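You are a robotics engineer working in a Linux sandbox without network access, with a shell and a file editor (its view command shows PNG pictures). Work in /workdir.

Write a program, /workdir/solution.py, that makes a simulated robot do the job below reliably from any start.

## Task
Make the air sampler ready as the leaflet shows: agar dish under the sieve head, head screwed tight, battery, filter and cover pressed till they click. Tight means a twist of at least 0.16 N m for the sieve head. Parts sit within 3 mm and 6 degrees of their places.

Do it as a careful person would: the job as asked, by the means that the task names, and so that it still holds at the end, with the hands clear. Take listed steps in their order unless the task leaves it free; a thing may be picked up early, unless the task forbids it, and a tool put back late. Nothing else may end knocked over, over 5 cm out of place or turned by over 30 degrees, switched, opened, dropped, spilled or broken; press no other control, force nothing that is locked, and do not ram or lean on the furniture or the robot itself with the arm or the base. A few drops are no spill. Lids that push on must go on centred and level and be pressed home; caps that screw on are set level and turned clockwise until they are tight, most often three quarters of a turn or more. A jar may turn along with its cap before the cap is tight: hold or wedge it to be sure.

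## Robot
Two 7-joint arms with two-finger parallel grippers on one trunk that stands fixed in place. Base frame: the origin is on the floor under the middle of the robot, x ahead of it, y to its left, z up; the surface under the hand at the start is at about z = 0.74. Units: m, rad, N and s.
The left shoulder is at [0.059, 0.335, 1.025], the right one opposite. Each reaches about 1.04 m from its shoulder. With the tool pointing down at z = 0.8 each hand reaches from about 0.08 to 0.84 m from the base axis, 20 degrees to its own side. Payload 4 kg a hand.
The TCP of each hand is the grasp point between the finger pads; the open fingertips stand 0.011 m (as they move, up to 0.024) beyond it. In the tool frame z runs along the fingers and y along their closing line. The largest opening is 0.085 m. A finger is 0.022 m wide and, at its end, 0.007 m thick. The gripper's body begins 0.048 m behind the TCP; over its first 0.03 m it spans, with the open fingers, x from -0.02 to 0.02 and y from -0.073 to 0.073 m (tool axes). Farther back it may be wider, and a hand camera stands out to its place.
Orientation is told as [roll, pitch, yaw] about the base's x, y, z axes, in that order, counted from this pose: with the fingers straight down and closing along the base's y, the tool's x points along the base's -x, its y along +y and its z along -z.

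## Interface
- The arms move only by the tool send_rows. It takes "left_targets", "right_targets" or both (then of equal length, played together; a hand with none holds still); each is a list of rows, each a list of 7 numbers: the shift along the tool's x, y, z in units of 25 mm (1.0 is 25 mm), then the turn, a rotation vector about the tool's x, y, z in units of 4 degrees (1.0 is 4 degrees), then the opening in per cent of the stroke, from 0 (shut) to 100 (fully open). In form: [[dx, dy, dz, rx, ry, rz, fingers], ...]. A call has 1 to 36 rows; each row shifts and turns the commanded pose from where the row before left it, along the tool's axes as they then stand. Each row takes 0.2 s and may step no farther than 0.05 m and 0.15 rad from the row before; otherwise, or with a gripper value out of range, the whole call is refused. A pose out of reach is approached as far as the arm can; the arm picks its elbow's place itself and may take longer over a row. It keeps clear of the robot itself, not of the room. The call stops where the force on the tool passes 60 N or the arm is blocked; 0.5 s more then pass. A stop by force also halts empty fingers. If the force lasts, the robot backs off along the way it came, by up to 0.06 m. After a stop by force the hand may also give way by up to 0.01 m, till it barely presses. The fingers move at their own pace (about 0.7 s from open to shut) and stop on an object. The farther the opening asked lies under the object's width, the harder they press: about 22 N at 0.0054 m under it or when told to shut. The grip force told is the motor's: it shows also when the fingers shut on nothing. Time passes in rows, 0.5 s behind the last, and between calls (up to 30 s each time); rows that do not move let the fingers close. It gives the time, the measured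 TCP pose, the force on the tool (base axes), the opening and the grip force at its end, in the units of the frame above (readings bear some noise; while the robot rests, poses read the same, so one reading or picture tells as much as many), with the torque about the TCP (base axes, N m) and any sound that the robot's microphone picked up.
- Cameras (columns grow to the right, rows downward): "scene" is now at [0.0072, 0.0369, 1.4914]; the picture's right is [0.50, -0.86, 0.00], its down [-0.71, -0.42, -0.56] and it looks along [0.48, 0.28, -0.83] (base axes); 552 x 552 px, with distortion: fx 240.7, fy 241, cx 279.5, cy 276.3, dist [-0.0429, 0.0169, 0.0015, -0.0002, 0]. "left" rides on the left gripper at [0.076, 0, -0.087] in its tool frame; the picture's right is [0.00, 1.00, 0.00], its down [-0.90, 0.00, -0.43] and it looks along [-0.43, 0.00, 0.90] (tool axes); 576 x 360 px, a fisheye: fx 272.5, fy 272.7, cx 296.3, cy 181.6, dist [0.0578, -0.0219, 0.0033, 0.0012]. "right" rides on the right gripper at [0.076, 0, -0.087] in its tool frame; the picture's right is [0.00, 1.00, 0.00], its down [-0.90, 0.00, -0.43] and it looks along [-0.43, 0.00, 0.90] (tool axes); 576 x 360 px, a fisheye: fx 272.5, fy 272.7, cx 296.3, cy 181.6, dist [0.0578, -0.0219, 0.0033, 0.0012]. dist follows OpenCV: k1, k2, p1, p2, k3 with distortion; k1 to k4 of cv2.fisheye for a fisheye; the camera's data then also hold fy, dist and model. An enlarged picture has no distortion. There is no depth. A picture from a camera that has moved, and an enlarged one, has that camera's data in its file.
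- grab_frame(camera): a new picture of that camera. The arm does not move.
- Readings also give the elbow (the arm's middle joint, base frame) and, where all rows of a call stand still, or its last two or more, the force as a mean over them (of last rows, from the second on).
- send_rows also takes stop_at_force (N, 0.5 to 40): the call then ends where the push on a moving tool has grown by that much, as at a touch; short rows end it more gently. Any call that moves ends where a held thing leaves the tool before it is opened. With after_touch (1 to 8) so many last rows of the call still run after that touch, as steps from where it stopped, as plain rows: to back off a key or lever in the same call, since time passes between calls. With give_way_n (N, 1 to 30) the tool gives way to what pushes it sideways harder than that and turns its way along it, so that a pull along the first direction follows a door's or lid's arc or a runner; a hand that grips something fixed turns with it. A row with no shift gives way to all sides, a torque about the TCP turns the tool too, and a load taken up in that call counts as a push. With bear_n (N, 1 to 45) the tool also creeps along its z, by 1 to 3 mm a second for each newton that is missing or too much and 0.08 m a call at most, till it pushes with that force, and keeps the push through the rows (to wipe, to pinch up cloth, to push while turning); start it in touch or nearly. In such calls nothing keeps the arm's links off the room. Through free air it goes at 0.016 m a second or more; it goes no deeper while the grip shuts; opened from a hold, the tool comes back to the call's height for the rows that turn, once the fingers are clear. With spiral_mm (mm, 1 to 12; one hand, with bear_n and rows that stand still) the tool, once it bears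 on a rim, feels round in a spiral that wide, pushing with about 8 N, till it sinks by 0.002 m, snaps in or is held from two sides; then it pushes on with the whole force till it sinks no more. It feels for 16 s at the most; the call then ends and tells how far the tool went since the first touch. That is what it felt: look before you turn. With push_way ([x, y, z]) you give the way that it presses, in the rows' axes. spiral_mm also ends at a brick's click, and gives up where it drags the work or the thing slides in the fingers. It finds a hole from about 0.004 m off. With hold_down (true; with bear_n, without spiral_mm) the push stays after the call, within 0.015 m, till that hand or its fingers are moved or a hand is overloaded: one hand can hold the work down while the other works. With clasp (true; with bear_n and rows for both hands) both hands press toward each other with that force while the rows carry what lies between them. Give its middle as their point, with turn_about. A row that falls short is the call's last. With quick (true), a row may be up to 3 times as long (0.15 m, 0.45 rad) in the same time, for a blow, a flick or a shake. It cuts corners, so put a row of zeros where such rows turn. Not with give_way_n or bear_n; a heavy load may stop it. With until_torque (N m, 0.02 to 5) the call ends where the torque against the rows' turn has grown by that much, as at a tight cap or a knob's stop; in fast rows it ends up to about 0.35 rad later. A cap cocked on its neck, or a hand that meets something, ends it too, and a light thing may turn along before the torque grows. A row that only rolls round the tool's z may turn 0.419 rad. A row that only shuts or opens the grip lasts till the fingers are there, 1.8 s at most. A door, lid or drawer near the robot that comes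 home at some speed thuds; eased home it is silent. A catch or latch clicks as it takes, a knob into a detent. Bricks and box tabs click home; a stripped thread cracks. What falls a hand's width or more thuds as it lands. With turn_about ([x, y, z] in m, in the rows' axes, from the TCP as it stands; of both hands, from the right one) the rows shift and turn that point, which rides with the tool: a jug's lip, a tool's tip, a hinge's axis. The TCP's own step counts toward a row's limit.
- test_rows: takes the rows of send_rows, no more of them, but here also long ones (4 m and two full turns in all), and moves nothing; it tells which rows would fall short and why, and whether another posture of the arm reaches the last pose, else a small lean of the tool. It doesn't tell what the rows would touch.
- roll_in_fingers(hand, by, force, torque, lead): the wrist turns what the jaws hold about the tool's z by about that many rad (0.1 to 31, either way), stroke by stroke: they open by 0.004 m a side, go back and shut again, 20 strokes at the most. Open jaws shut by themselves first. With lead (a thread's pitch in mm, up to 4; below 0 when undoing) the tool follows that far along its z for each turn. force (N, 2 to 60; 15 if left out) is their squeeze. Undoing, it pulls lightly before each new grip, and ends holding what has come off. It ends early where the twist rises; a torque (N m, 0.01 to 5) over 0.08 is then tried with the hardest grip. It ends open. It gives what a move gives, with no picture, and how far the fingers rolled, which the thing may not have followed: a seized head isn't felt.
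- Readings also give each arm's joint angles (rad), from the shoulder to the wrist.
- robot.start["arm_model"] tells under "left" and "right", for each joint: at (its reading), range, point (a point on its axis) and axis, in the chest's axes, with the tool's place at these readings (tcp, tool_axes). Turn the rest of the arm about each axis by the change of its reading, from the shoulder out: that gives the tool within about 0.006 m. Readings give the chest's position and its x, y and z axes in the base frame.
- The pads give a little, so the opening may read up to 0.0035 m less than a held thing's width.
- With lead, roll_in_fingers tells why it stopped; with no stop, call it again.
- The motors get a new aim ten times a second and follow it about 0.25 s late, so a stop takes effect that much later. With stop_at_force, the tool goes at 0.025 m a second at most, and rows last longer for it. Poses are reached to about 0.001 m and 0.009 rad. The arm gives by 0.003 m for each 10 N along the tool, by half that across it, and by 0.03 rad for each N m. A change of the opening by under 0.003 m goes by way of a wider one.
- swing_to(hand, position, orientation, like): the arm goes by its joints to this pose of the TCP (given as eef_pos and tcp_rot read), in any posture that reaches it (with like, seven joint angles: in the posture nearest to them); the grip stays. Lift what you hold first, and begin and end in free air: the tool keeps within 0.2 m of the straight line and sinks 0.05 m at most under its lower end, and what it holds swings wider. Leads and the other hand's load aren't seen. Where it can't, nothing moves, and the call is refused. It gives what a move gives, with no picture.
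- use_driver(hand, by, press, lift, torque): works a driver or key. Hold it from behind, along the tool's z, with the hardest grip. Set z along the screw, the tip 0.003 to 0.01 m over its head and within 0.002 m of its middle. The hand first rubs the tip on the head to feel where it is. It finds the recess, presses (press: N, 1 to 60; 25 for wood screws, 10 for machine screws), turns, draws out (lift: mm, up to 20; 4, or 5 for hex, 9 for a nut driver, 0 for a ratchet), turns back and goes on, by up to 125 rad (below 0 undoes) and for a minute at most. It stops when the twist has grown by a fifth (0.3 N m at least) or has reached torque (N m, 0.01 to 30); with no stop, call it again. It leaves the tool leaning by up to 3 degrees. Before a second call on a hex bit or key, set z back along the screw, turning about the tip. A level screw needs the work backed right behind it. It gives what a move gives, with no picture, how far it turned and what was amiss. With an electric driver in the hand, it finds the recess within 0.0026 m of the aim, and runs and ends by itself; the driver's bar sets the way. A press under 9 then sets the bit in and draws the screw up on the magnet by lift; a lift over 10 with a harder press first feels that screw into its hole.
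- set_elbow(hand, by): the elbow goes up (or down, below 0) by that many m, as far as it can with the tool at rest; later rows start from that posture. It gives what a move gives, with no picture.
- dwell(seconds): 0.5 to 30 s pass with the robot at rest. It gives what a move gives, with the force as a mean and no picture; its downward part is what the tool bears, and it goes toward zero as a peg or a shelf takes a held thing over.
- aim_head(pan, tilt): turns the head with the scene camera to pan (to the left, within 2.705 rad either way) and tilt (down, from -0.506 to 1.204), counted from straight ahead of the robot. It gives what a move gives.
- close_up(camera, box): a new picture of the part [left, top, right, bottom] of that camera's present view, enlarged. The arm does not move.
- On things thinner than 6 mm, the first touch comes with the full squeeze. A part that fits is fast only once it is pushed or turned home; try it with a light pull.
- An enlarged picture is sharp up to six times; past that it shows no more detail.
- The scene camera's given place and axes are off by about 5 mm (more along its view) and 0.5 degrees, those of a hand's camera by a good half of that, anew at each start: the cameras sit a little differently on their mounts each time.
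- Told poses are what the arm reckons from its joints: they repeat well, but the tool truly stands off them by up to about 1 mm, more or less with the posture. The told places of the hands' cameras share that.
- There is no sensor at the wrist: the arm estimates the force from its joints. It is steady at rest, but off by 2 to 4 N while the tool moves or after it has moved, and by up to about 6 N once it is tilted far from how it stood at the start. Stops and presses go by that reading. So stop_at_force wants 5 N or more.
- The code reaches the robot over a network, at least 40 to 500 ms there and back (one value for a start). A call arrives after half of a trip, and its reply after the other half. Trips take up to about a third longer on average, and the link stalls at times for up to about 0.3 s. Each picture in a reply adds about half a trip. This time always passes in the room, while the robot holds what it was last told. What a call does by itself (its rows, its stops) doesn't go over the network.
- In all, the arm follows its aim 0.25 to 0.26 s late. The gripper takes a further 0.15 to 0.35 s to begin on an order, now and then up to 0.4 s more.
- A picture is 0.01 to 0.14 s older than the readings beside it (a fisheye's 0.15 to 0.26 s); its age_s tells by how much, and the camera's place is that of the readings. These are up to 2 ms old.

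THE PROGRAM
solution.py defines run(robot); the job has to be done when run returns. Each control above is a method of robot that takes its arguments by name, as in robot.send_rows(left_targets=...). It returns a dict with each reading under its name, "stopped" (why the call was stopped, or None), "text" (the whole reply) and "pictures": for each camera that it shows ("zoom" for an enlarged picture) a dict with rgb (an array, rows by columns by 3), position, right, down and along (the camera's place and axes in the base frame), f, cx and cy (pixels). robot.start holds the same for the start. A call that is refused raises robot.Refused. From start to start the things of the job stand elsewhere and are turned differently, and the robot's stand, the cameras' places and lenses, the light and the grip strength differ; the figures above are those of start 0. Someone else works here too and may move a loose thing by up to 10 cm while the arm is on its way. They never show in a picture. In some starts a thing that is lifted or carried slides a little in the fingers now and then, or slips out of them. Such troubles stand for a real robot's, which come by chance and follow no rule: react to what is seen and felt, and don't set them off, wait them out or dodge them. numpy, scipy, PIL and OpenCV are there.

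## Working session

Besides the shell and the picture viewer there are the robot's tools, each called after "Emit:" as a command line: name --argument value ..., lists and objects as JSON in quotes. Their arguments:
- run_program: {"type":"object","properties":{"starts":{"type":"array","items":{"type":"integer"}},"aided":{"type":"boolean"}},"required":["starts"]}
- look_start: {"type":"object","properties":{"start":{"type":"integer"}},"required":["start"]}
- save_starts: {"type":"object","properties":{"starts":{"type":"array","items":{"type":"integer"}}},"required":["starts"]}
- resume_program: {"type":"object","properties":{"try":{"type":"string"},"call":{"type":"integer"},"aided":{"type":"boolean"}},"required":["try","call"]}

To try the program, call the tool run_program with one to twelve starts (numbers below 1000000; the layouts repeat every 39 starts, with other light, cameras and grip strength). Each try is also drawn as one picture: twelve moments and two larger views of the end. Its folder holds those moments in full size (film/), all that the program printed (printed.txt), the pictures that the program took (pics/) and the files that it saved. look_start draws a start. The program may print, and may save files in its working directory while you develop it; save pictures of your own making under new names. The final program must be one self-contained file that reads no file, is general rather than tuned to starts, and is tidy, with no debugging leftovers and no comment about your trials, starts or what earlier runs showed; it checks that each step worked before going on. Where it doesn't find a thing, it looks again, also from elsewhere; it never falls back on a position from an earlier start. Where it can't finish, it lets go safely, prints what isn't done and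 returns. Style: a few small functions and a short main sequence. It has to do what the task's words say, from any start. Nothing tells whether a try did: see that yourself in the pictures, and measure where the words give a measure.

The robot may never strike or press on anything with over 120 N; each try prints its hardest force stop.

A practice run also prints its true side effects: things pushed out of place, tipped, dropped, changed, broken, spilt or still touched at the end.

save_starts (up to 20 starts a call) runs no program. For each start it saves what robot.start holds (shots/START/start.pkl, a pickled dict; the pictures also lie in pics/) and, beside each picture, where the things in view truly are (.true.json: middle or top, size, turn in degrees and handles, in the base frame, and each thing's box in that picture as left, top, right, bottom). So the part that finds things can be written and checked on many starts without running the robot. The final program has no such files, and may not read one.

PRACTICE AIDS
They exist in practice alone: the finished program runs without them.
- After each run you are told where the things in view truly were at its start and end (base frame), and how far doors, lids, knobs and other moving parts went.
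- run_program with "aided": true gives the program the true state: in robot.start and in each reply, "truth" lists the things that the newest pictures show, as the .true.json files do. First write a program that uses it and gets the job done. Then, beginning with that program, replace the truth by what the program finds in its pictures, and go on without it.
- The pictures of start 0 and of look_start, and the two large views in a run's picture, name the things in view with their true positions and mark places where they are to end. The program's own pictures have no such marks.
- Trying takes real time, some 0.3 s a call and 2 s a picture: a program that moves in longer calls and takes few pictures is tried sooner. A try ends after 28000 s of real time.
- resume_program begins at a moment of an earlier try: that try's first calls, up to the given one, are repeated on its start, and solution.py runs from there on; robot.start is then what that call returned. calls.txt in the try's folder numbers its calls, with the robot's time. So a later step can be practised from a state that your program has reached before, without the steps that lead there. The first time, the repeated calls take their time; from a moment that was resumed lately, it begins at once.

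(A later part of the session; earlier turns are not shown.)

```bash
cd /workdir && cat src/a_shapes.py src/b_vision.py
```

```text
"""Makes the air sampler ready in the leaflet's order: battery, filter, dish, sieve head, cover.

Things are modelled as a few rounded blocks. The same blocks serve to find them in pictures, to
measure them by their outlines and to keep the hands clear of them. Poses are 4 x 4 matrices.
"""
from collections import namedtuple
from copy import copy
from functools import lru_cache
from itertools import product

import cv2
import numpy as np
from numpy.linalg import inv
from scipy.spatial.transform import Rotation

MM = 0.001
TABLE_Z = 0.74
UP = np.array([0.0, 0.0, 1.0])
TOOL_DOWN = np.diag([-1.0, 1.0, -1.0, 1.0])


# ------------------------------------------------------------------------------------- shapes

Solid = namedtuple("Solid", "colour x y low high half_x half_y corner bevel under wall")


def block(colour, length, width, low, high, x=0, y=0, corner=0, bevel=0, under=0, wall=np.inf):
    """An upright block in mm, rounded at its corners, its upper edge and its under edge."""
    sizes = (x, y, low, high, length / 2, width / 2, corner, bevel, under, wall)
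    return Solid(colour, *(MM * size for size in sizes))


def disc(colour, diameter, low, high, **details):
    return block(colour, diameter, diameter, low, high, corner=diameter / 2, **details)


SHAPES = {
    "table": [block("table", 780, 425, -1, 0)],
    "leaflet": [block("not table", 420, 70, -3, 0, y=35), block(None, 430, 260, -4, 2, y=190)],
    "sampler": [block("white", 200, 96, 4, 48, corner=6, bevel=6, under=6),
                block("dark", 33, 55, 48, 63, x=-68), disc("dark", 33, 48, 60, x=-12),
                disc("metal", 58, 48, 51, x=55, bevel=1), disc(None, 47, 51, 65, x=55)],
    "battery": [block("yellow", 22, 44, 0, 40, under=1.6), block("black", 22.4, 44.4, 40, 46),
                block("yellow", 22, 44, 46, 50.7, bevel=1.6)],
    "filter": [disc("blue", 31.9, 44.2, 49, bevel=1), disc("blue", 31.9, 11, 15),
               disc("white", 31.9, 15, 44.2), disc("blue", 17, 0, 11)],
    "dish": [disc("red", 35.9, 6, 6.1), disc("rim", 36.9, 15.1, 15.11),
             disc(None, 36, 0, 6), disc(None, 38, 0, 15, wall=1)],
    "head": [disc("metal", 52.3, 32.2, 32.21), disc("holes", 35.3, 32.2, 32.21), disc(None, 54.6, 0, 31.2)],
    "cover": [disc("green", 61.5, 0, 10, bevel=1.3), disc(None, 18, 10, 27)],
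    "fallen dish": [disc("pink", 37.6, 0, 6), disc("white", 37.6, 6, 15)],
    "fallen head": [disc("metal", 55, 0, 32.2, bevel=1), disc("metal", 55.2, -0.1, -0.09),
                    disc("metal", 49.4, -0.1, -0.09), disc("holes", 35.3, 32.3, 32.31)],
}
FALLEN_LOOKS = {"dish": "fallen dish", "head": "fallen head"}
# What the hands keep away from, with a margin: in the table's, the leaflet's and the base frame.
ROOM = [block(None, 3000, 900, -50, 0), block(None, 4000, 400, 0, 1500, y=395),
        block(None, 1000, 900, 0, 40, x=-1160), block(None, 200, 320, 0, 40, x=-590, y=-340),
        block(None, 1000, 400, 0, 320, x=-1090, y=215)]
BOARD = [block(None, 440, 350, -20, 10, y=159)]
TRUNK = [block(None, 270, 920, 840, 910), disc(None, 150, 900, 1600),
         disc(None, 140, 900, 1400, x=60, y=330), disc(None, 140, 900, 1400, x=60, y=-330)]
IDLE_HAND = [block(None, 175, 160, -400, 20, x=25, corner=50)]
# The grey flanks and the rubber faces of the open finger pads, in a frame along the closing line.
ACROSS = np.array([[1.0, 0, 0, 0], [0, 0, -1, 0], [0, 1, 0, 0], [0, 0, 0, 1]])
OPEN_PADS = [solid for side in (-1, 1) for solid in (
    block("metal", 0.01, 34.1, side * 46.6 - 2.5, side * 46.6 + 2.5, x=11, y=-9.55),
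    block("black", 22.3, 44, side * 43.4 - 0.75, side * 43.4 + 0.75, y=-11, corner=5))]

# In the sampler's frame: a part's place along it, and the height of its foot at the mouth and when
# seated. Over the part's foot: the fingertips and the middle of the hold. Its widths to the fingers.
Part = namedtuple("Part", "x mouth seat tips hold widths")
PARTS = {name: Part(*(MM * np.array(size) for size in sizes)) for name, sizes in {
    "battery": (-68, 63, 48, 21, 38, (44, 22)),
    "filter": (-12, 60, 49, 22, 37, (32,)),
    "dish": (55, 65, 60, 7.5, 13, (38,)),
    "head": (55, 65, 61, 15, 25, (54,)),
    "cover": (55, 84, 77, 13, 22, (18,)),
}.items()}
CLICKING = ("battery", "filter", "cover")
COLOURFUL = ("battery", "filter", "dish", "cover")


def fingertip(opening):
    """How far the fingertips stand beyond the TCP; the fingers swing on 57 mm links."""
    return np.sqrt(0.05715 ** 2 - (opening / 2 - 0.005) ** 2) - 0.0324


def finger_solids(opening):
    """Pad, back and knuckle of both fingers, in the tool frame."""
    tip, half = fingertip(opening) / MM, opening / 2 / MM
    layers = [(23, 0, 7.5, 38, 0), (18, 7, 14, 45, 7), (38, 2, 34, 100, 40)]
    return [block(None, width, outer - inner, tip - back, tip - front, y=side * (half + (inner + outer) / 2))
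            for width, inner, outer, back, front in layers for side in (-1, 1)]


def hand_balls(opening):
    """Centres and radii of balls that fill the hand, its camera and the wrist, in the tool frame."""
    tip, half = fingertip(opening) / MM, opening / 2 / MM
    finger = [(x, half + 3.5, tip - 3.5, 4) for x in (-8, 0, 8)]
    finger += [(x, half + 7, tip - back, 7.5) for x in (-4, 4) for back in (14, 24, 34)]
    finger += [(x, half + 18, tip - 54, 16) for x in (-4, 4)] + [(0, half / 2 + 33, -54, 20), (0, 50, -75, 22)]
    body = [(0, 0, -90, 42), (0, 0, -135, 46), (0, 0, -185, 48), (0, 0, -245, 50), (0, 0, -310, 60),
            (82, 0, -102, 27), (60, 0, -125, 22), (-48, 0, -125, 25), (50, 25, -170, 28), (50, -25, -170, 28)]
    balls = MM * np.array(body + finger + [(x, -y, z, radius) for x, y, z, radius in finger])
    return balls[:, :3], balls[:, 3]


# ----------------------------------------------------------------------------------- geometry

def frame(position=(0, 0, 0), yaw=0.0, pitch=0.0, roll=0.0):
    """A pose, or a stack of poses if the arguments are arrays."""
    angles = np.stack(np.broadcast_arrays(roll, pitch, yaw), -1)
    shape = np.broadcast_shapes(angles.shape, np.shape(position))[:-1]
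    turn = Rotation.from_euler("xyz", angles.reshape(-1, 3)).as_matrix()
    pose = np.tile(np.eye(4), shape + (1, 1))
    pose[..., :3, :3] = turn.reshape(angles.shape + (3,))
    pose[..., :3, 3] = position
    return pose


def angles_of(pose):
    """Yaw, pitch and roll of a pose."""
    return Rotation.from_matrix(pose[:3, :3]).as_euler("ZYX")


def gap(pose, other):
    return np.linalg.norm(pose[..., :3, 3] - other[..., :3, 3], axis=-1)


def grid(xs, ys, zs=(0.0,)):
    return np.stack(np.meshgrid(xs, ys, zs), -1).reshape(-1, 3)


def spins(count):
    """Turns about z, evenly spread over the circle."""
    return frame(yaw=np.arange(count) * 2 * np.pi / count)


def turn_between(poses, other):
    """Roughly the angle between poses."""
    return np.abs(poses - other)[..., :3, :3].max((-2, -1))


def combined(poses, others):
    """Each of some poses followed by each of some others."""
    return (poses[:, None] @ others).reshape(-1, 4, 4)


def shifted(pose, offset):
    return frame(offset) @ pose


def carry(pose, points):
    """Points given in the frame of a pose (or of each of a stack), in the frame outside it."""
    return points @ np.swapaxes(pose[..., :3, :3], -1, -2) + pose[..., None, :3, 3]


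def distance_to(solid, points):
    """Signed distance from points, in the frame of a thing, to one of its solids."""
    dx = np.abs(points[..., 0] - solid.x) - solid.half_x + solid.corner
    dy = np.abs(points[..., 1] - solid.y) - solid.half_y + solid.corner
    side = np.hypot(dx.clip(0), dy.clip(0)) + np.maximum(dx, dy).clip(None, 0) - solid.corner
    side = np.maximum(side, -side - solid.wall)
    over = np.maximum(solid.low - points[..., 2], points[..., 2] - solid.high)
    return np.hypot(side.clip(0), over.clip(0)) + np.maximum(side, over).clip(None, 0)


def distance(bodies, points):
    """Signed distance from points to the nearest of some (solids, pose) bodies."""
    nearest = np.ones(points.shape[:-1])
    for solids, pose in bodies:
        local = (points - pose[:3, 3]) @ pose[:3, :3]
        for solid in solids:
            nearest = np.minimum(nearest, distance_to(solid, local))
    return nearest


@lru_cache(maxsize=None)
def vertices(solid):
    """Points whose convex hull is the solid."""
    angle = (np.arange(64) + 0.5) * np.pi / 32
    way = np.stack([np.cos(angle), np.sin(angle)], 1)
    arc = [(1 - np.sin(a), 1 - np.cos(a)) for a in np.linspace(0, np.pi / 2, 5)]
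    levels = ([(solid.high - solid.bevel * depth, solid.bevel * inset) for depth, inset in arc]
              + [(solid.low + solid.under * depth, solid.under * inset) for depth, inset in arc])
    rings = []
    for z, inset in levels:
        radius = max(solid.corner - inset, 0)
        core = np.array([solid.half_x, solid.half_y]) - inset - radius
        rings.append(np.c_[np.sign(way) * core + way * radius + [solid.x, solid.y], np.full(64, z)])
    return np.unique(np.vstack(rings), axis=0)


def hull(solids):
    return np.vstack([vertices(solid) for solid in solids])


def height_of(name):
    return max(solid.high for solid in SHAPES[name])


def grounded(name, pose):
    """The pose, raised or lowered till the thing's lowest point is at height 0."""
    return shifted(pose, -carry(pose, hull(SHAPES[name]))[:, 2].min() * UP)


# ------------------------------------------------------------------------------------- vision

def ramp(value, zero, one):
    return np.clip((value - zero) / (one - zero), 0, 1)


def colour_maps(rgb):
    """How much each pixel has each colour, with cast and brightness judged by the blue table."""
    image = cv2.GaussianBlur(rgb, (0, 0), 0.8) + 8
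    red, blue = (np.log(image[..., k] / image[..., 1]) for k in (0, 2))
    light = image.mean(2)
    table = (blue - red > 0.17) & (blue - red < 0.55) & (blue > 0.07) & (light > 90)
    if table.mean() > 0.02:
        red, blue = red - np.median(red[table]) - 0.15, blue - np.median(blue[table]) + 0.18
        light = light / np.median(light[table])
    else:
        light = light / 160
    plain = ramp(np.hypot(red, blue), 0.19, 0.11)
    maps = {
        "yellow": ramp(-blue, 0.3, 0.6) * ramp(np.abs(red - 0.15), 0.5, 0.3),
        "green": ramp(np.minimum(-red, -blue), 0.15, 0.3) * ramp(-red, 0.28, 0.45),
        "blue": ramp(blue - red, 0.62, 0.85) * ramp(blue, 0.2, 0.35),
        "red": ramp(red, 0.08, 0.25) * ramp(blue, -0.4, -0.2),
        "pink": ramp(red, -0.01, 0.05) * ramp(np.hypot(red, blue - 0.05), 0.25, 0.18) * ramp(light, 0.5, 0.7),
        "white": plain * ramp(light, 0.6, 0.85),
        "metal": plain * ramp(light, 0.3, 0.5),
        "dark": ramp(np.hypot(red, blue), 0.4, 0.25) * ramp(light, 0.95, 0.75),
        "black": ramp(light, 0.7, 0.5),
    }
    maps["table"] = ramp(np.hypot(red + 0.15, blue - 0.18), 0.18, 0.1) * ramp(light, 0.45, 0.6)
    maps["not table"] = 1 - maps["table"]
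    maps["rim"] = cv2.GaussianBlur(light, (0, 0), 1.0) / cv2.GaussianBlur(light, (0, 0), 2.5) - 1
    maps["holes"] = -maps["rim"]
    return maps


def camera_pose(picture):
    pose = np.eye(4)
    pose[:3] = np.transpose([picture[key] for key in ("right", "down", "along", "position")])
    return pose


class View:
    """A picture, the pose of its camera and the bodies that screen a part of it."""

    def __init__(self, picture, pose=None, screens=()):
        self.picture, self.screens = picture, list(screens)
        self.pose = camera_pose(picture) if pose is None else pose
        self.rgb = picture["rgb"].astype(np.float32)
        self.maps = colour_maps(self.rgb)
        self.is_close = self.pose[2, 3] < TABLE_Z + 0.5

    def behind(self, bodies):
        view = copy(self)
        view.screens = self.screens + bodies
        return view

    def project(self, points):
        local = (points - self.pose[:3, 3]) @ self.pose[:3, :3]
        centre = np.array([self.picture["cx"], self.picture["cy"]]) - 0.5
        return local[..., :2] / local[..., 2:].clip(0.01) * self.picture["f"] + centre

    def holds(self, pixels):
        return ((pixels > 3) & (pixels < np.array(self.rgb.shape[1::-1]) - 4)).all(-1)

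    def unhidden(self, points, bodies):
        rays = points + np.multiply.outer(np.geomspace(0.004, 0.8, 60), self.pose[:3, 3] - points)
        return distance(bodies, rays).min(0) > -0.2 * MM

    def shows(self, points):
        return self.holds(self.project(points)) & self.unhidden(points, self.screens)


def sample(image, pixels):
    """Values of an image at rows of pixel positions."""
    return cv2.remap(image, pixels.astype(np.float32), None, cv2.INTER_LINEAR,
                     borderMode=cv2.BORDER_REPLICATE)


def outline(view, corners, pose):
    """Points on the silhouette round some corners of a thing, and their outward picture normals."""
    pixels = view.project(carry(pose, corners))
    loop = cv2.convexHull(pixels.astype(np.float32), returnPoints=False)[:, 0]
    start, end = loop, np.roll(loop, -1)
    sides = pixels[end] - pixels[start]
    lengths = np.linalg.norm(sides, axis=1) + 1e-9
    ends = np.cumsum(lengths)
    along = np.arange(0.5, ends[-1], max(3, ends[-1] / 250))
    k = np.searchsorted(ends, along)
    back = ((ends[k] - along) / lengths[k])[:, None]
    normals = np.c_[sides[k, 1], -sides[k, 0]] / lengths[k, None]
    return corners[start[k]] * back + corners[end[k]] * (1 - back), normals


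def find_edges(view, colour, pixels, normals, span):
    """Along each normal, the nearby edge at which the colour ends, and how distinct it is."""
    steps = np.arange(-span - 3, span + 3.25, 0.5)
    lines = pixels[:, None] + steps[:, None] * normals[:, None]
    across = normals[:, None, ::-1] * [1, -1]
    profile = sum(sample(view.rgb, lines + k * across) for k in (-1, 0, 1)) / 3
    slope = np.linalg.norm(np.roll(profile, -2, 1) - np.roll(profile, 2, 1), axis=2)
    share = sample(view.maps[colour], lines)
    gate = np.maximum(np.roll(share, 4, 1) * (1 - np.roll(share, -4, 1)), 0.3 * (span < 5))
    if colour == "metal":
        gate = 0.7
    elif colour in ("rim", "holes"):
        gate, slope = 1.0, 300 * share.clip(0)
    peak = (slope >= np.roll(slope, 1, 1)) & (slope > np.roll(slope, -1, 1)) & (np.abs(steps) <= span)
    merit = peak * gate * ramp(slope, 6, 40)
    rows, k = np.arange(len(pixels)), (merit * np.sqrt(slope) / (1 + (steps / span) ** 2)).argmax(1)
    before, at, after = (slope[rows, k + i] for i in (-1, 0, 1))
    offset = steps[k] + 0.25 * ((after - before) / (2 * at - before - after + 1e-6)).clip(-1, 1)
    return pixels + offset[:, None] * normals, merit[rows, k]


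def match_outline(view, solids, pose, span):
    """Visible outline points of a thing, with their normals, matched pixels and weights."""
    matches = [(np.zeros((0, 3)), np.zeros((0, 2)), np.zeros((0, 2)), np.zeros(0))]
    for solid in solids:
        if solid.colour not in view.maps:
            continue
        points, normals = outline(view, vertices(solid), pose)
        pixels = view.project(carry(pose, points))
        in_front = view.screens + [([other for other in solids if other != solid], pose)]
        seen = view.holds(pixels) & view.unhidden(carry(pose, points), in_front)
        if seen.any():
            points, normals, pixels = points[seen], normals[seen], pixels[seen]
            matches.append((points, normals, *find_edges(view, solid.colour, pixels, normals, span)))
    return [np.concatenate(column) for column in zip(*matches)]


def fit(view, solids, guess, slack, axes=None, spans=(16, 10, 6, 4, 2.5, 2.5)):
    """Moves a thing till its outline lies on the picture's edges.

    slack is how unsure the guess is along and about the x, y and z of a frame (a level one by default).
    Gives the pose and the share of the visible outline that an edge bears out.
    """
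    def moved(change):
        x, y, z, roll, pitch, yaw = np.moveaxis(change * slack, -1, 0)
        return axes @ frame(np.stack([x, y, z], -1), yaw, pitch, roll) @ inv(axes) @ guess

    axes = frame(guess[:3, 3]) if axes is None else axes
    change = np.zeros(6)
    for span in spans:
        points, normals, found, merit = match_outline(view, solids, moved(change), span)
        if len(points) < 12:
            return guess, 0.0
        for _ in range(4):
            trials = moved(change + np.vstack([np.zeros(6), 0.01 * np.eye(6)]))
            errors = ((view.project(carry(trials, points)) - found) * normals).sum(-1)
            error, slopes = errors[0], (errors[1:] - errors[0]) / 0.01
            weighted = slopes * merit / (1 + (error / (0.2 * span)) ** 2) / span ** 2
            change = change - np.linalg.solve(weighted @ slopes.T + np.eye(6), weighted @ error + change)
    near_enough = np.clip(0.5 * MM * view.picture["f"] / gap(view.pose, guess), 1.2, 2)
    return moved(change), np.mean((merit > 0.08) & (np.abs(error) < near_enough))


def best_fit(view, solids, guesses, slack, axes=None):
    return max((fit(view, solids, guess, slack, axes) for guess in guesses), key=lambda result: result[1])


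def colour_score(view, solids, turn, places):
    """For a thing turned so at each place: how well it has its colours, and lacks them round about."""
    def share(colour, points):
        pixels = view.project(places[:, None] + points)
        return cv2.remap(view.maps[colour], pixels.astype(np.float32), None, cv2.INTER_LINEAR).mean(1)

    middle, spread = shifted(turn, places.mean(0)), np.linspace(-0.92, 0.92, 7)
    coloured, shares, weights = [s for s in solids if s.colour not in (None, "rim", "holes")], 0, 1e-6
    for solid in coloured:
        points = grid(solid.x + solid.half_x * spread, solid.y + solid.half_y * spread,
                      np.linspace(solid.low, solid.high, 7)[1::2])
        points = points[distance_to(solid, points) < 1e-6]
        seen = view.unhidden(carry(middle, points), [([s for s in solids if s != solid], middle)])
        if seen.any():
            shares += seen.mean() * share(solid.colour, carry(turn, points[seen]))
            weights += seen.mean()
    points, normals = outline(view, hull(coloured), middle)
    halo = carry(turn, points) + (5 * MM + 0.06 * solids[0].half_x) * normals @ view.pose[:3, :2].T
    return shares / weights - 0.7 * share(solids[0].colour, halo[::len(halo) // 40 + 1])


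def search(view, solids, places, turns, count, least_score):
    """The few most likely, distinct poses of a thing among some places and turns."""
    main, found = solids[0], []
    probes = grid([-0.4 * main.half_x, 0.4 * main.half_x], [-0.7 * main.half_y, 0.7 * main.half_y],
                  [(main.low + main.high) / 2])
    middles = places + carry(np.array(turns), probes).mean((0, 1))
    to_colour = cv2.distanceTransform((view.maps[main.colour] < 0.3).astype(np.uint8), cv2.DIST_L2, 3)
    pixels = view.project(middles)
    near = view.holds(pixels)
    near[near] = (to_colour[tuple(pixels[near].astype(int).T[::-1])] / view.picture["f"]
                  * np.linalg.norm(middles[near] - view.pose[:3, 3], axis=1) < 0.05)
    places = places[near][view.shows(middles[near])]
    for turn in turns if len(places) else ():
        pixels = view.project(places[:, None] + carry(turn, probes))
        likely = places[(sample(view.maps[main.colour], pixels) * view.holds(pixels)).mean(1) > 0.3]
        if len(likely):
            scores = colour_score(view, solids, turn, likely)
            found += [(scores[k], shifted(turn, likely[k])) for k in np.argsort(-scores)[:max(40 // len(turns), 4)]]
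    best = []
    for score, pose in sorted(found, key=lambda entry: -entry[0]):
        if score < least_score or len(best) == count:
            break
        if all(gap(pose, other) > 0.012 + 0.15 * main.half_x or turn_between(pose, other) > 0.6 for _, other in best):
            best.append((score, pose))
    return best
```

```bash
cd /workdir && cat src/c_arm.py src/d_bench.py
```

```text
# --------------------------------------------------------------------------------------- arms

class Trouble(Exception):
    """A step did not come out as it should."""


STROKE = 0.085
WIDE, NEAR = (180, 0), (125, 25)    # parts of a hand camera's view: half size and drop, in pixels


class Arm:
    """One arm with its gripper and camera."""

    def __init__(self, robot, side):
        self.robot, self.side, self.reply = robot, side, robot.start
        model = robot.start["arm_model"][side]
        points = np.array(model["point"] + [model["tcp"]]) + robot.start["chest position"]
        self.shoulder = np.r_[points[0, :2], points[1, 2]]
        self.links = np.linalg.norm(np.diff(points[1::2], axis=0), axis=1)
        self.sense = -np.sign(model["axis"][0][2])
        self.mount = inv(self.pose) @ camera_pose(robot.start["pictures"][side])
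        self.mount_support = 0.0
        self.home = self.pose
        self.jaws = STROKE
        self.load = None        # the name of the held part
        self.grip = None        # its pose in the tool frame
        self.heard = ""

    def read(self, name):
        return np.array(self.reply[f"{self.side}_{name}"])

    @property
    def pose(self):
        return frame(self.read("eef_pos"), *self.read("tcp_rot")[::-1]) @ TOOL_DOWN

    @property
    def parked(self):
        return gap(self.pose, self.home) < 0.02

    def to_polar(self, pose):
        """Radius and bearing from the shoulder, height, wrist turn, pitch and roll of a tool pose."""
        x, y = pose[:2, 3] - self.shoulder[:2]
        yaw, pitch, roll = angles_of(pose @ TOOL_DOWN)
        bearing = np.arctan2(y, x)
        return np.array([np.hypot(x, y), bearing, pose[2, 3], (yaw - bearing) % (2 * np.pi) - np.pi, pitch, roll])

    def from_polar(self, polar):
        radius, bearing, height, turn, pitch, roll = np.transpose(polar)
        places = [self.shoulder[0] + radius * np.cos(bearing), self.shoulder[1] + radius * np.sin(bearing), height]
        return frame(np.transpose(places), turn + bearing + np.pi, pitch, roll) @ TOOL_DOWN

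    def sweep(self, stops):
        """Poses a row apart that lead through some polar poses."""
        polar = []
        for start, end in zip(stops, stops[1:]):
            out, around, up, turn, pitch, roll = end - start
            length = np.linalg.norm([out, around * max(start[0], end[0]), up])
            count = int(max(length / 0.035, (abs(turn + around) + abs(pitch) + abs(roll)) / 0.14)) + 1
            polar.append(np.linspace(start, end, count + 1)[1:])
        return self.from_polar(np.vstack(polar))

    def joints_for(self, poses):
        """Joint angles that reach the poses with the elbow up."""
        upper, fore, hand = self.links
        x, y, z = np.moveaxis(poses[..., :3, 3] - hand * poses[..., :3, 2] - self.shoulder, -1, 0)
        bearing = np.arctan2(y, x)
        elbow = np.arccos(np.clip((x * x + y * y + z * z - upper ** 2 - fore ** 2) / (2 * upper * fore), -1, 1))
        lift = np.arctan2(np.hypot(x, y), z) - np.arctan2(fore * np.sin(elbow), upper + fore * np.cos(elbow))
        wrist = inv(frame(yaw=bearing, pitch=lift + elbow)) @ poses
        twist = np.arctan2(wrist[..., 1, 2], wrist[..., 0, 2])
        bend = np.arccos(wrist[..., 2, 2].clip(-1, 1))
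        roll = np.arctan2(-wrist[..., 2, 1], wrist[..., 2, 0])
        return np.stack([-self.sense * bearing, lift, 0 * lift, elbow, self.sense * twist, bend,
                         self.sense * roll], -1)

    def strain(self, poses):
        """0 for a comfortable posture, 1 or more for one too near the ends of the joints."""
        elbow, twist, bend, roll = np.moveaxis(np.abs(self.joints_for(poses))[..., 3:], -1, 0)
        return np.max([(1.0 - elbow) / 0.55, (elbow - 2.25) / 0.2, (twist - 1.2) / 1.2, (bend - 1.75) / 0.2,
                       (0.45 - bend) / 0.3, (roll - 1.9) / 0.7], axis=0).clip(0)

    def take_in(self, reply):
        self.reply = reply
        self.heard += " " + str(reply.get("heard", ""))

    def follow(self, poses, start=None, **options):
        """Sends the tool through the poses, a row each. Gives why it stopped, if it did."""
        steps = inv(np.array([self.pose if start is None else start, *poses[:-1]])) @ poses
        turns = Rotation.from_matrix(steps[:, :3, :3]).as_rotvec(degrees=True)
        rows = np.c_[steps[:, :3, 3] / 0.025, turns / 4, np.full(len(steps), 100 * self.jaws / STROKE)].tolist()
        for first in range(0, len(rows), 36):
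            self.take_in(self.robot.send_rows(**{f"{self.side}_targets": rows[first:first + 36]}, **options))
            if "out of reach" in self.reply["text"]:
                raise Trouble(f"the {self.side} arm fell short of its aim")
            if self.reply["stopped"]:
                return self.reply["stopped"]
        return None

    def run_through(self, poses, start=None):
        stopped = self.follow(poses, start)
        if stopped:
            raise Trouble(stopped)

    def move(self, goal):
        """A straight move through free air."""
        self.run_through(line(self.pose, goal, 0.025))

    def feel(self, goal, force, step=0.005):
        """A slow straight move that ends early at a push. Gives whether it did."""
        return bool(self.follow(line(self.pose, goal, step), stop_at_force=force))

    def approach(self, goal):
        """A slow straight move on which nothing should be touched."""
        if self.feel(goal, 8) and gap(self.pose, goal) > 0.002:
            raise Trouble(f"the {self.side} hand met something on its way")

    def swing(self, goal):
        self.take_in(self.robot.swing_to(hand=self.side, position=goal[:3, 3].tolist(),
                                         orientation=angles_of(goal @ TOOL_DOWN)[::-1].tolist(),
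                                         like=self.joints_for(goal).tolist()))
        if self.reply["stopped"]:
            raise Trouble(self.reply["stopped"])

    def set_jaws(self, opening):
        self.jaws = np.clip(opening, 0, STROKE)
        self.follow([self.pose])

    def close_on(self, width, squeeze):
        self.set_jaws(width - squeeze)
        note("gripped", self.read("opening"), self.read("grip_force"))
        if abs(self.read("opening") - width) > 0.004:
            raise Trouble(f"the {self.side} fingers did not close on the part")

    def look(self, part_of_view):
        half, drop = part_of_view
        lens = self.robot.start["pictures"][self.side]
        column, row = round(lens["cx"]), lens["rgb"].shape[0] // 2 + drop
        box = [column - half, row - half, column + half, row + half]
        picture = self.robot.close_up(camera=self.side, box=box)["pictures"]["zoom"]
        return View(picture, self.pose @ self.mount, [(finger_solids(self.read("opening")), self.pose)])

    def calibrate(self):
        """Finds how the camera truly sits on the hand, from the open finger pads in its picture."""
        view = self.look(NEAR)
        view.screens = []
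        slack = np.array([0.003] * 3 + [0.006] * 3)
        pose, offsets = self.pose @ ACROSS, np.linspace(-0.009, 0.009, 7)
        for tries in (grid(offsets, [0], offsets[1::2]), grid([0], offsets), grid([0], offsets / 3)):
            pose, support = best_fit(view, OPEN_PADS, pose @ frame(tries), slack)
        pose = pose @ inv(ACROSS)
        note("calibrate", self.side, support, inv(self.pose) @ pose)
        if support > self.mount_support:
            self.mount, self.mount_support = inv(pose) @ view.pose, support


def line(start, goal, step):
    """Poses a row apart on the straight way from start to goal."""
    turn = Rotation.from_matrix((inv(start) @ goal)[:3, :3]).as_rotvec()
    count = int(max(gap(start, goal) / step, np.linalg.norm(turn) / 0.14)) + 1
    share = np.linspace(0, 1, count + 1)[1:, None]
    poses = frame(start[:3, 3] + share * (goal - start)[:3, 3])
    poses[:, :3, :3] = start[:3, :3] @ Rotation.from_rotvec(share * turn).as_matrix()
    return poses


# -------------------------------------------------------------------------------------- bench

class Bench:
    """The arms, and where things stood when they were last seen."""

    def __init__(self, robot):
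        self.robot = robot
        self.arms = [Arm(robot, "left"), Arm(robot, "right")]
        self.loose = {}         # poses in the base frame
        self.fitted = {}        # poses in the sampler's frame
        self.secured = set()    # parts that have clicked or are screwed tight

    def pose_of(self, name):
        return self.loose["sampler"] @ self.fitted[name] if name in self.fitted else self.loose[name]

    def seat(self, name):
        return self.loose["sampler"] @ frame((PARTS[name].x, 0, PARTS[name].seat))

    def shape(self, look):
        """The solids that make up a look; the sampler's include the parts that are fitted to it."""
        fitted = self.fitted if look == "sampler" else {}
        return SHAPES[look] + [solid._replace(x=seat[0, 3], low=solid.low + seat[2, 3], high=solid.high + seat[2, 3])
                               for part, seat in fitted.items() for solid in SHAPES[part]]

    def things(self, but=None):
        """The leaflet, the sampler and the parts as (solids, pose) bodies."""
        poses = {name: self.pose_of(name) for name in [*self.loose, *(self.fitted if but != "sampler" else ())]}
        poses.update({arm.load: arm.pose @ arm.grip for arm in self.arms if arm.load})
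        return [(BOARD if name == "leaflet" else SHAPES[name], pose)
                for name, pose in poses.items() if name not in (but, "table")]


# ----------------------------------------------------------------------------------- planning

TRAVEL_Z = TABLE_Z + 0.165      # the height of the TCP on the way from place to place
MOST_LEAN = np.radians(58)
LEANS = np.radians([0, 8, -8, 15, -15, 22, -22, 32, -32, 45, -45])
SLANTS = np.radians([45, -45, 54, -54, 75, -75, 100, -100, 120, -120, 135, -135, 144, -144])


def above(poses):
    poses = poses.copy()
    poses[..., 2, 3] = poses[..., 2, 3].clip(TRAVEL_Z)
    return poses


def cost(bench, arm, poses, opening, but, margin):
    """How awkward each pose is for a hand; infinite where it can't go."""
    strain = arm.strain(poses)
    usable = (strain < 1) & (poses[..., 2, 2] < -np.cos(MOST_LEAN))
    total = np.where(usable, strain ** 2, np.inf)
    centres, radii = hand_balls(opening)
    points = carry(poses[usable], centres)
    idle = [(IDLE_HAND, other.home) for other in bench.arms if other is not arm]
    for body in [(ROOM, bench.loose["table"]), (TRUNK, frame())] + idle + bench.things(but):
        room = (distance([body], points) - radii).min(-1)
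        total[usable] += np.where(room > 0, 2 * ramp(room, margin, 0) ** 2, np.inf)
    return total


def descent_cost(bench, arm, poses, opening, but):
    """The cost of coming straight down to each pose, best with the fingers level with each other."""
    way = [poses + share * (above(poses) - poses) for share in (0, 0.12, 0.35, 1)]
    return cost(bench, arm, np.array(way), opening, but, 0.015).max(0) + 100 * poses[:, 2, 1] ** 2


def detour(arm, poses):
    """A small cost that favours the hand that is out already, turned as it is."""
    return 0.1 * np.sqrt(turn_between(poses, arm.pose)) + 0.1 * arm.parked


def easiest(bench, arm, poses, opening, but=None):
    """The cost and the pose that suits a hand best."""
    costs = descent_cost(bench, arm, poses, opening, but) + detour(arm, poses)
    return costs.min(), poses[costs.argmin()]


def cheapest(options, what):
    """The rest of the option whose first entry, its cost, is lowest."""
    best = min(options, key=lambda option: option[0])
    note("plan", what, *[getattr(x, "side", x) for x in best if np.ndim(x) < 3])
    if np.isinf(best[0]):
        raise Trouble(f"no hand has room to {what}")
    return best[1:]


def route_cost(bench, arm, route):
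    """Favours short ways that keep well clear of things, and a held part over the table."""
    costs = 0.2 + cost(bench, arm, route, max(arm.jaws, arm.read("opening")), arm.load, 0.05)
    if arm.load:
        costs += ramp((inv(bench.loose["table"]) @ route)[:, 1, 3], -0.12, -0.22)
    return costs[:-1].sum()


def sweep_to(bench, arm, goal):
    """Takes a hand to a pose above the things by a short, clear way, turning where there is room."""
    start, end = arm.to_polar(arm.pose), arm.to_polar(goal)
    bearings = [start[1], end[1], (start[1] + end[1]) / 2, -0.5 * arm.sense]
    routes = [arm.sweep([start, end])] + [
        arm.sweep([start, np.r_[via, start[3:] * kept], np.r_[via, end[3:] * kept], end])
        for via in grid(np.arange(0.26, 0.7, 0.08), bearings, [max(start[2], end[2])])
        for kept in ([1, 1, 1], [1, 0, 0])]
    costs = [route_cost(bench, arm, route) for route in routes]
    note("travel", arm.side, np.argmin(costs), min(costs), end)
    if np.isinf(min(costs)):
        raise Trouble(f"the {arm.side} hand has no clear way")
    arm.run_through(routes[np.argmin(costs)])


def park(bench, arm):
    if not arm.parked:
        sweep_to(bench, arm, arm.home)


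def travel(bench, arm, goal):
    """Parks the other arm and brings this one out, with its elbow up, to a pose above the things."""
    for other in bench.arms:
        if other is not arm:
            park(bench, other)
    if arm.parked:
        _, bearing, _, turn, _, _ = arm.to_polar(goal)
        facing = arm.from_polar([0.27, bearing, 1.0, np.clip(turn, -2, 2), 0, 0])
        sweep_to(bench, arm, facing)
        arm.swing(facing)
    sweep_to(bench, arm, goal)


def draw_back(bench, arm):
    """Pulls an arm in, sets its elbow up and parks it as far to its side as the room allows."""
    _, bearing, height, turn, _, _ = arm.to_polar(arm.pose)
    arm.move(arm.from_polar([0.3, bearing, max(height, 1.0), turn, 0, 0]))
    turn = -1.5 * arm.sense * np.sign(arm.read("joint angles")[6])
    arm.swing(arm.from_polar([0.3, bearing, 1.0, turn, 0, 0]))
    arm.calibrate()
    arc = arm.sweep(np.array([[0.26, arm.sense * bearing, 1.0, turn, 0, 0] for bearing in (-0.6, 1.5)]))
    clear = np.cumprod(distance([(ROOM, bench.loose["table"])], arc[:, :3, 3]) > 0.15)
    arm.home = arc[max(clear.sum() - 1, 0)]
    park(bench, arm)
    if arm.mount_support < 0.8:
        arm.calibrate()
    if arm.mount_support < 0.5:
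        raise Trouble(f"the {arm.side} camera does not show the finger pads clearly")


def holds(name):
    """Ways to hold a part: a penalty, the width held and tool poses all round it, in its frame."""
    part = PARTS[name]
    for lean, (quarters, width) in product(LEANS, enumerate(part.widths)):
        depth = (part.hold - part.tips - 0.011 * abs(np.sin(lean))) / np.cos(lean)
        if depth > MM:
            tool = frame(part.hold * UP, quarters * np.pi / 2, lean) @ TOOL_DOWN
            yield 2 * abs(lean), width, symmetries(name) @ tool @ frame((depth - fingertip(width)) * UP)


def slanting_holds(name):
    """Holds for a fallen part: across its body, with room to stand it up, or at worst by its ends."""
    body = max(SHAPES[name], key=lambda solid: solid.half_x * solid.half_y * (solid.high - solid.low))
    halves = [body.half_x, body.half_y]
    for lean, quarters in product(SLANTS, range(len(set(halves)))):
        way, width = -np.array([np.sin(lean), 0, np.cos(lean)]), 2 * halves[1 - quarters]
        room = [halves[quarters], 0, (body.high - body.low) / 2] - 0.011 * np.abs(way[::-1]) - 0.003
        tips = (body.low + body.high) / 2 * UP + np.sign(way) * np.minimum(room, 0.008 * np.abs(way))
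        tool = frame(yaw=quarters * np.pi / 2) @ frame(tips, pitch=lean) @ TOOL_DOWN
        yield 8 * abs(lean), width, symmetries(name) @ tool @ frame(-fingertip(width) * UP)
    length = height_of(name)
    by_ends = frame(length / 2 * UP, roll=np.pi / 2) @ TOOL_DOWN @ frame((0.005 - fingertip(length)) * UP)
    yield 20, length, rolls(name) @ by_ends


def lets_stand(tool, width):
    """Whether a part in this hold can be stood on the table."""
    centres, radii = hand_balls(width + 0.008)
    return tool[2, 2] < -np.cos(MOST_LEAN) and (carry(tool, centres)[:, 2] > radii).all()


def symmetries(name):
    return spins(2 if name == "battery" else 36)


def rolls(name):
    return spins(4 if name == "battery" else 36)


# ------------------------------------------------------------------------------------ finding

ON_TABLE = np.array([0.01, 0.01, 0.0003, 0.004, 0.004, 0.15])
PROPPED = np.array([0.01, 0.01, 0.01, 0.2, 0.2, 0.2])
IN_HAND = np.array([0.002, 0.0007, 0.002, 0.01, 0.06, 0.02])
IN_SEAT = np.array([0.002, 0.002, 0.002, 0.04, 0.04, 0.04])
SEARCH_X, SEARCH_Y = (-0.65, 0.4), (-0.22, 0.22)    # in the table's frame
Sighting = namedtuple("Sighting", "pose support merit")
# The least colour score and edge support with which a thing counts as found.
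CONVINCING = {"leaflet": (0.55, 0.4), "sampler": (0.46, 0.55), "battery": (0.6, 0.55), "filter": (0.48, 0.5),
              "dish": (0.5, 0.5), "head": (0.75, 0.45), "cover": (0.6, 0.6),
              "fallen dish": (0.8, 0.58), "fallen head": (0.88, 0.55)}
# The tilts, in degrees, at which a fallen part comes to rest.
RESTS = {name: (90, 180) for name in PARTS} | {"cover": (141, 180)}


def find_table(bench):
    """Looks for the table round the spot that the head looks at, and turns the head till it shows."""
    for pan in (None, 0.0, 0.6, -0.6, 1.2, -1.2):
        if pan is not None:
            bench.robot.aim_head(pan=pan, tilt=0.95)
        view = View(bench.robot.grab_frame(camera="scene")["pictures"]["scene"])
        spot = view.pose[:3, 3] + view.pose[:3, 2] * (TABLE_Z - view.pose[2, 3]) / view.pose[2, 2]
        places = spot + grid(*[np.arange(-0.36, 0.37, 0.02)] * 2)
        for score, guess in search(view, SHAPES["table"], places, spins(72)[36:], 1, 0.35):
            pose, support = fit(view, SHAPES["table"], guess, ON_TABLE * [3, 3, 0, 0, 0, 1])
            note("table", score, support, pose)
            if support > 0.42:
                return pose
    raise Trouble("the table is nowhere to be seen")


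def tilted(name, tilt, count):
    """The different ways in which a part can lean by so many degrees, with its middle at the origin."""
    sides = spins(4)[:2 if name == "battery" and tilt % 180 else 1]
    headings = spins(count)[:count if tilt % 180 else count // 2 if name == "battery" else 1]
    return combined(headings, frame(pitch=np.radians(tilt)) @ frame(-height_of(name) / 2 * UP) @ sides)


def table_spots(bench, step, heights=(0.0,)):
    """A grid over the table and the free end of the one next to it."""
    spots = grid(np.arange(*SEARCH_X, step), np.arange(*SEARCH_Y, step), heights)
    return carry(bench.loose["table"], spots[distance([(ROOM[2:], frame())], spots) > 0])


def standing_poses(bench, name):
    """The places and turns in which a thing may stand, and how unsure each of them is."""
    table = bench.loose["table"]
    if name == "leaflet":
        return (carry(table, grid(np.arange(-0.22, 0.22, 0.008), np.arange(-0.04, 0.16, 0.008))),
                frame(yaw=angles_of(table)[0] + np.linspace(-0.3, 0.3, 13), roll=np.radians(68)), ON_TABLE)
    if name == "sampler":
        return table_spots(bench, 0.008), spins(48), ON_TABLE
    return table_spots(bench, 0.004), [grounded(name, turn) for turn in tilted(name, 0, 24)], ON_TABLE


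def fallen_poses(bench, name):
    turns = [grounded(name, turn) for tilt in RESTS[name] for turn in tilted(name, tilt, 24)]
    return table_spots(bench, 0.004), turns, ON_TABLE


def propped_poses(bench, name):
    """Places and turns of a part that has fallen on or against another thing."""
    places = table_spots(bench, 0.007, np.arange(0.02, 0.12, 0.015))
    room = distance(bench.things(name), places)
    turns = np.vstack([tilted(name, tilt, 12) for tilt in range(0, 181, 20)])
    return places[(room > 0.005) & (room < 0.032)], turns, PROPPED


def sightings(bench, view, look, places, turns, slack):
    """The convincing poses among some places and turns."""
    solids, (least_score, least_support) = bench.shape(look), CONVINCING[look]
    for score, guess in search(view, solids, places, turns, 8, least_score):
        pose, support = fit(view, solids, guess, slack)
        if support > least_support:
            note("  sighting", look, score, support, pose, miss(look.split()[-1], pose))
            yield Sighting(pose, support, score + support + 0.05 * pose[2, 2])


def find_anew(bench, view, name, thorough):
    """The best sighting of a thing anywhere in a view: standing, fallen or propped on another."""
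    seen = [Sighting(None, 0, 0), *sightings(bench, view, name, *standing_poses(bench, name))]
    if name in COLOURFUL or name in PARTS and thorough and view.is_close:
        seen += sightings(bench, view, FALLEN_LOOKS.get(name, name), *fallen_poses(bench, name))
    if name in COLOURFUL and thorough and view.is_close and max(sighting.support for sighting in seen) < 0.8:
        seen += [sighting for sighting in sightings(bench, view, name, *propped_poses(bench, name))
                 if sighting.support > 0.72]
    return max(seen, key=lambda sighting: sighting.merit)


def locate(bench, view, name, thorough=True, least_support=0.5):
    """Measures a loose thing where it was last seen or, if it fits clearly better, elsewhere."""
    view, pose, support, look_about = view.behind(bench.things(name)), bench.loose.get(name), 0, True
    standing = pose is None or pose[2, 2] > 0.7
    if pose is not None:
        pose, support = fit(view, bench.shape(name if standing else FALLEN_LOOKS.get(name, name)), pose, ON_TABLE)
        if support: note("  local", name, support, pose, miss(name, pose))
        support *= support > least_support
        look_about = support < 0.8 and name != "leaflet" and (thorough or view.shows(pose[:3, 3] + 0.02 * UP))
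    if look_about:
        other = find_anew(bench, view, name, thorough)
        if other.support > support + 0.1 * standing:
            pose, support = other.pose, other.support
    if support:
        bench.loose[name] = pose
    return support > 0


def confirm(bench, view, name):
    """Measures a thing once more, just before the hand gets to it. Gives the correction."""
    before = bench.loose[name]
    seen = locate(bench, view, name, least_support=0.38)
    if not seen or gap(before, bench.loose[name]) > 0.006 or turn_between(before, bench.loose[name]) > 0.2:
        raise Trouble(f"the {name} is no longer where it was")
    return bench.loose[name] @ inv(before)


def notice(bench, view, wanted):
    """Brings the places of the loose things in a view up to date. Gives whether the wanted one shows."""
    in_use = [*bench.fitted, *(arm.load for arm in bench.arms)]
    names = [name for name in ("leaflet", "sampler", *PARTS)
             if name not in in_use and (view.is_close or name == wanted or name not in bench.loose)]
    return wanted in [name for name in names if locate(bench, view, name, name == wanted)]


def overview(bench):
    """An enlarged picture of the table from the head camera."""
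    view = View(bench.robot.grab_frame(camera="scene")["pictures"]["scene"])
    pixels = view.project(carry(bench.loose["table"], grid(SEARCH_X, SEARCH_Y)))
    middle, half = (pixels.min(0) + pixels.max(0)) / 2, np.ptp(pixels, axis=0).max() / 2 + 5
    box = np.r_[middle - half, middle + half].round().astype(int).clip(0, len(view.rgb)).tolist()
    return View(bench.robot.close_up(camera="scene", box=box)["pictures"]["zoom"])


def look_down_at(bench, spot):
    """A wide view of a spot on the table from a hand camera, high above it."""
    options = []
    for arm, lean in product(bench.arms, (0, -0.45, 0.45)):
        tool = frame(pitch=lean) @ TOOL_DOWN @ frame((0.075, 0, -0.24))
        awkward, pose = easiest(bench, arm, frame([*spot[:2], TABLE_Z]) @ spins(24) @ tool, STROKE)
        options.append((awkward + 3 * abs(lean), arm, pose))
    arm, pose = cheapest(options, "look at the table")
    arm.jaws = arm.jaws if arm.load else STROKE
    travel(bench, arm, pose)
    return arm.look(WIDE)


def close_views(bench, wanted):
    """Views from the hands: from where they are, where the head sees a thing, then spot by spot."""
    for arm in bench.arms:
        if not arm.parked:
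            yield arm.look(WIDE)
            park(bench, arm)
    if notice(bench, overview(bench), wanted):
        yield look_down_at(bench, bench.loose[wanted][:3, 3])
    for spot in carry(bench.loose["table"], grid([0, 0.25, -0.25, -0.47], [-0.05])):
        yield look_down_at(bench, spot)


def survey(bench, wanted):
    if not any(notice(bench, view, wanted) for view in close_views(bench, wanted)):
        raise Trouble(f"the {wanted} is nowhere to be seen")
```

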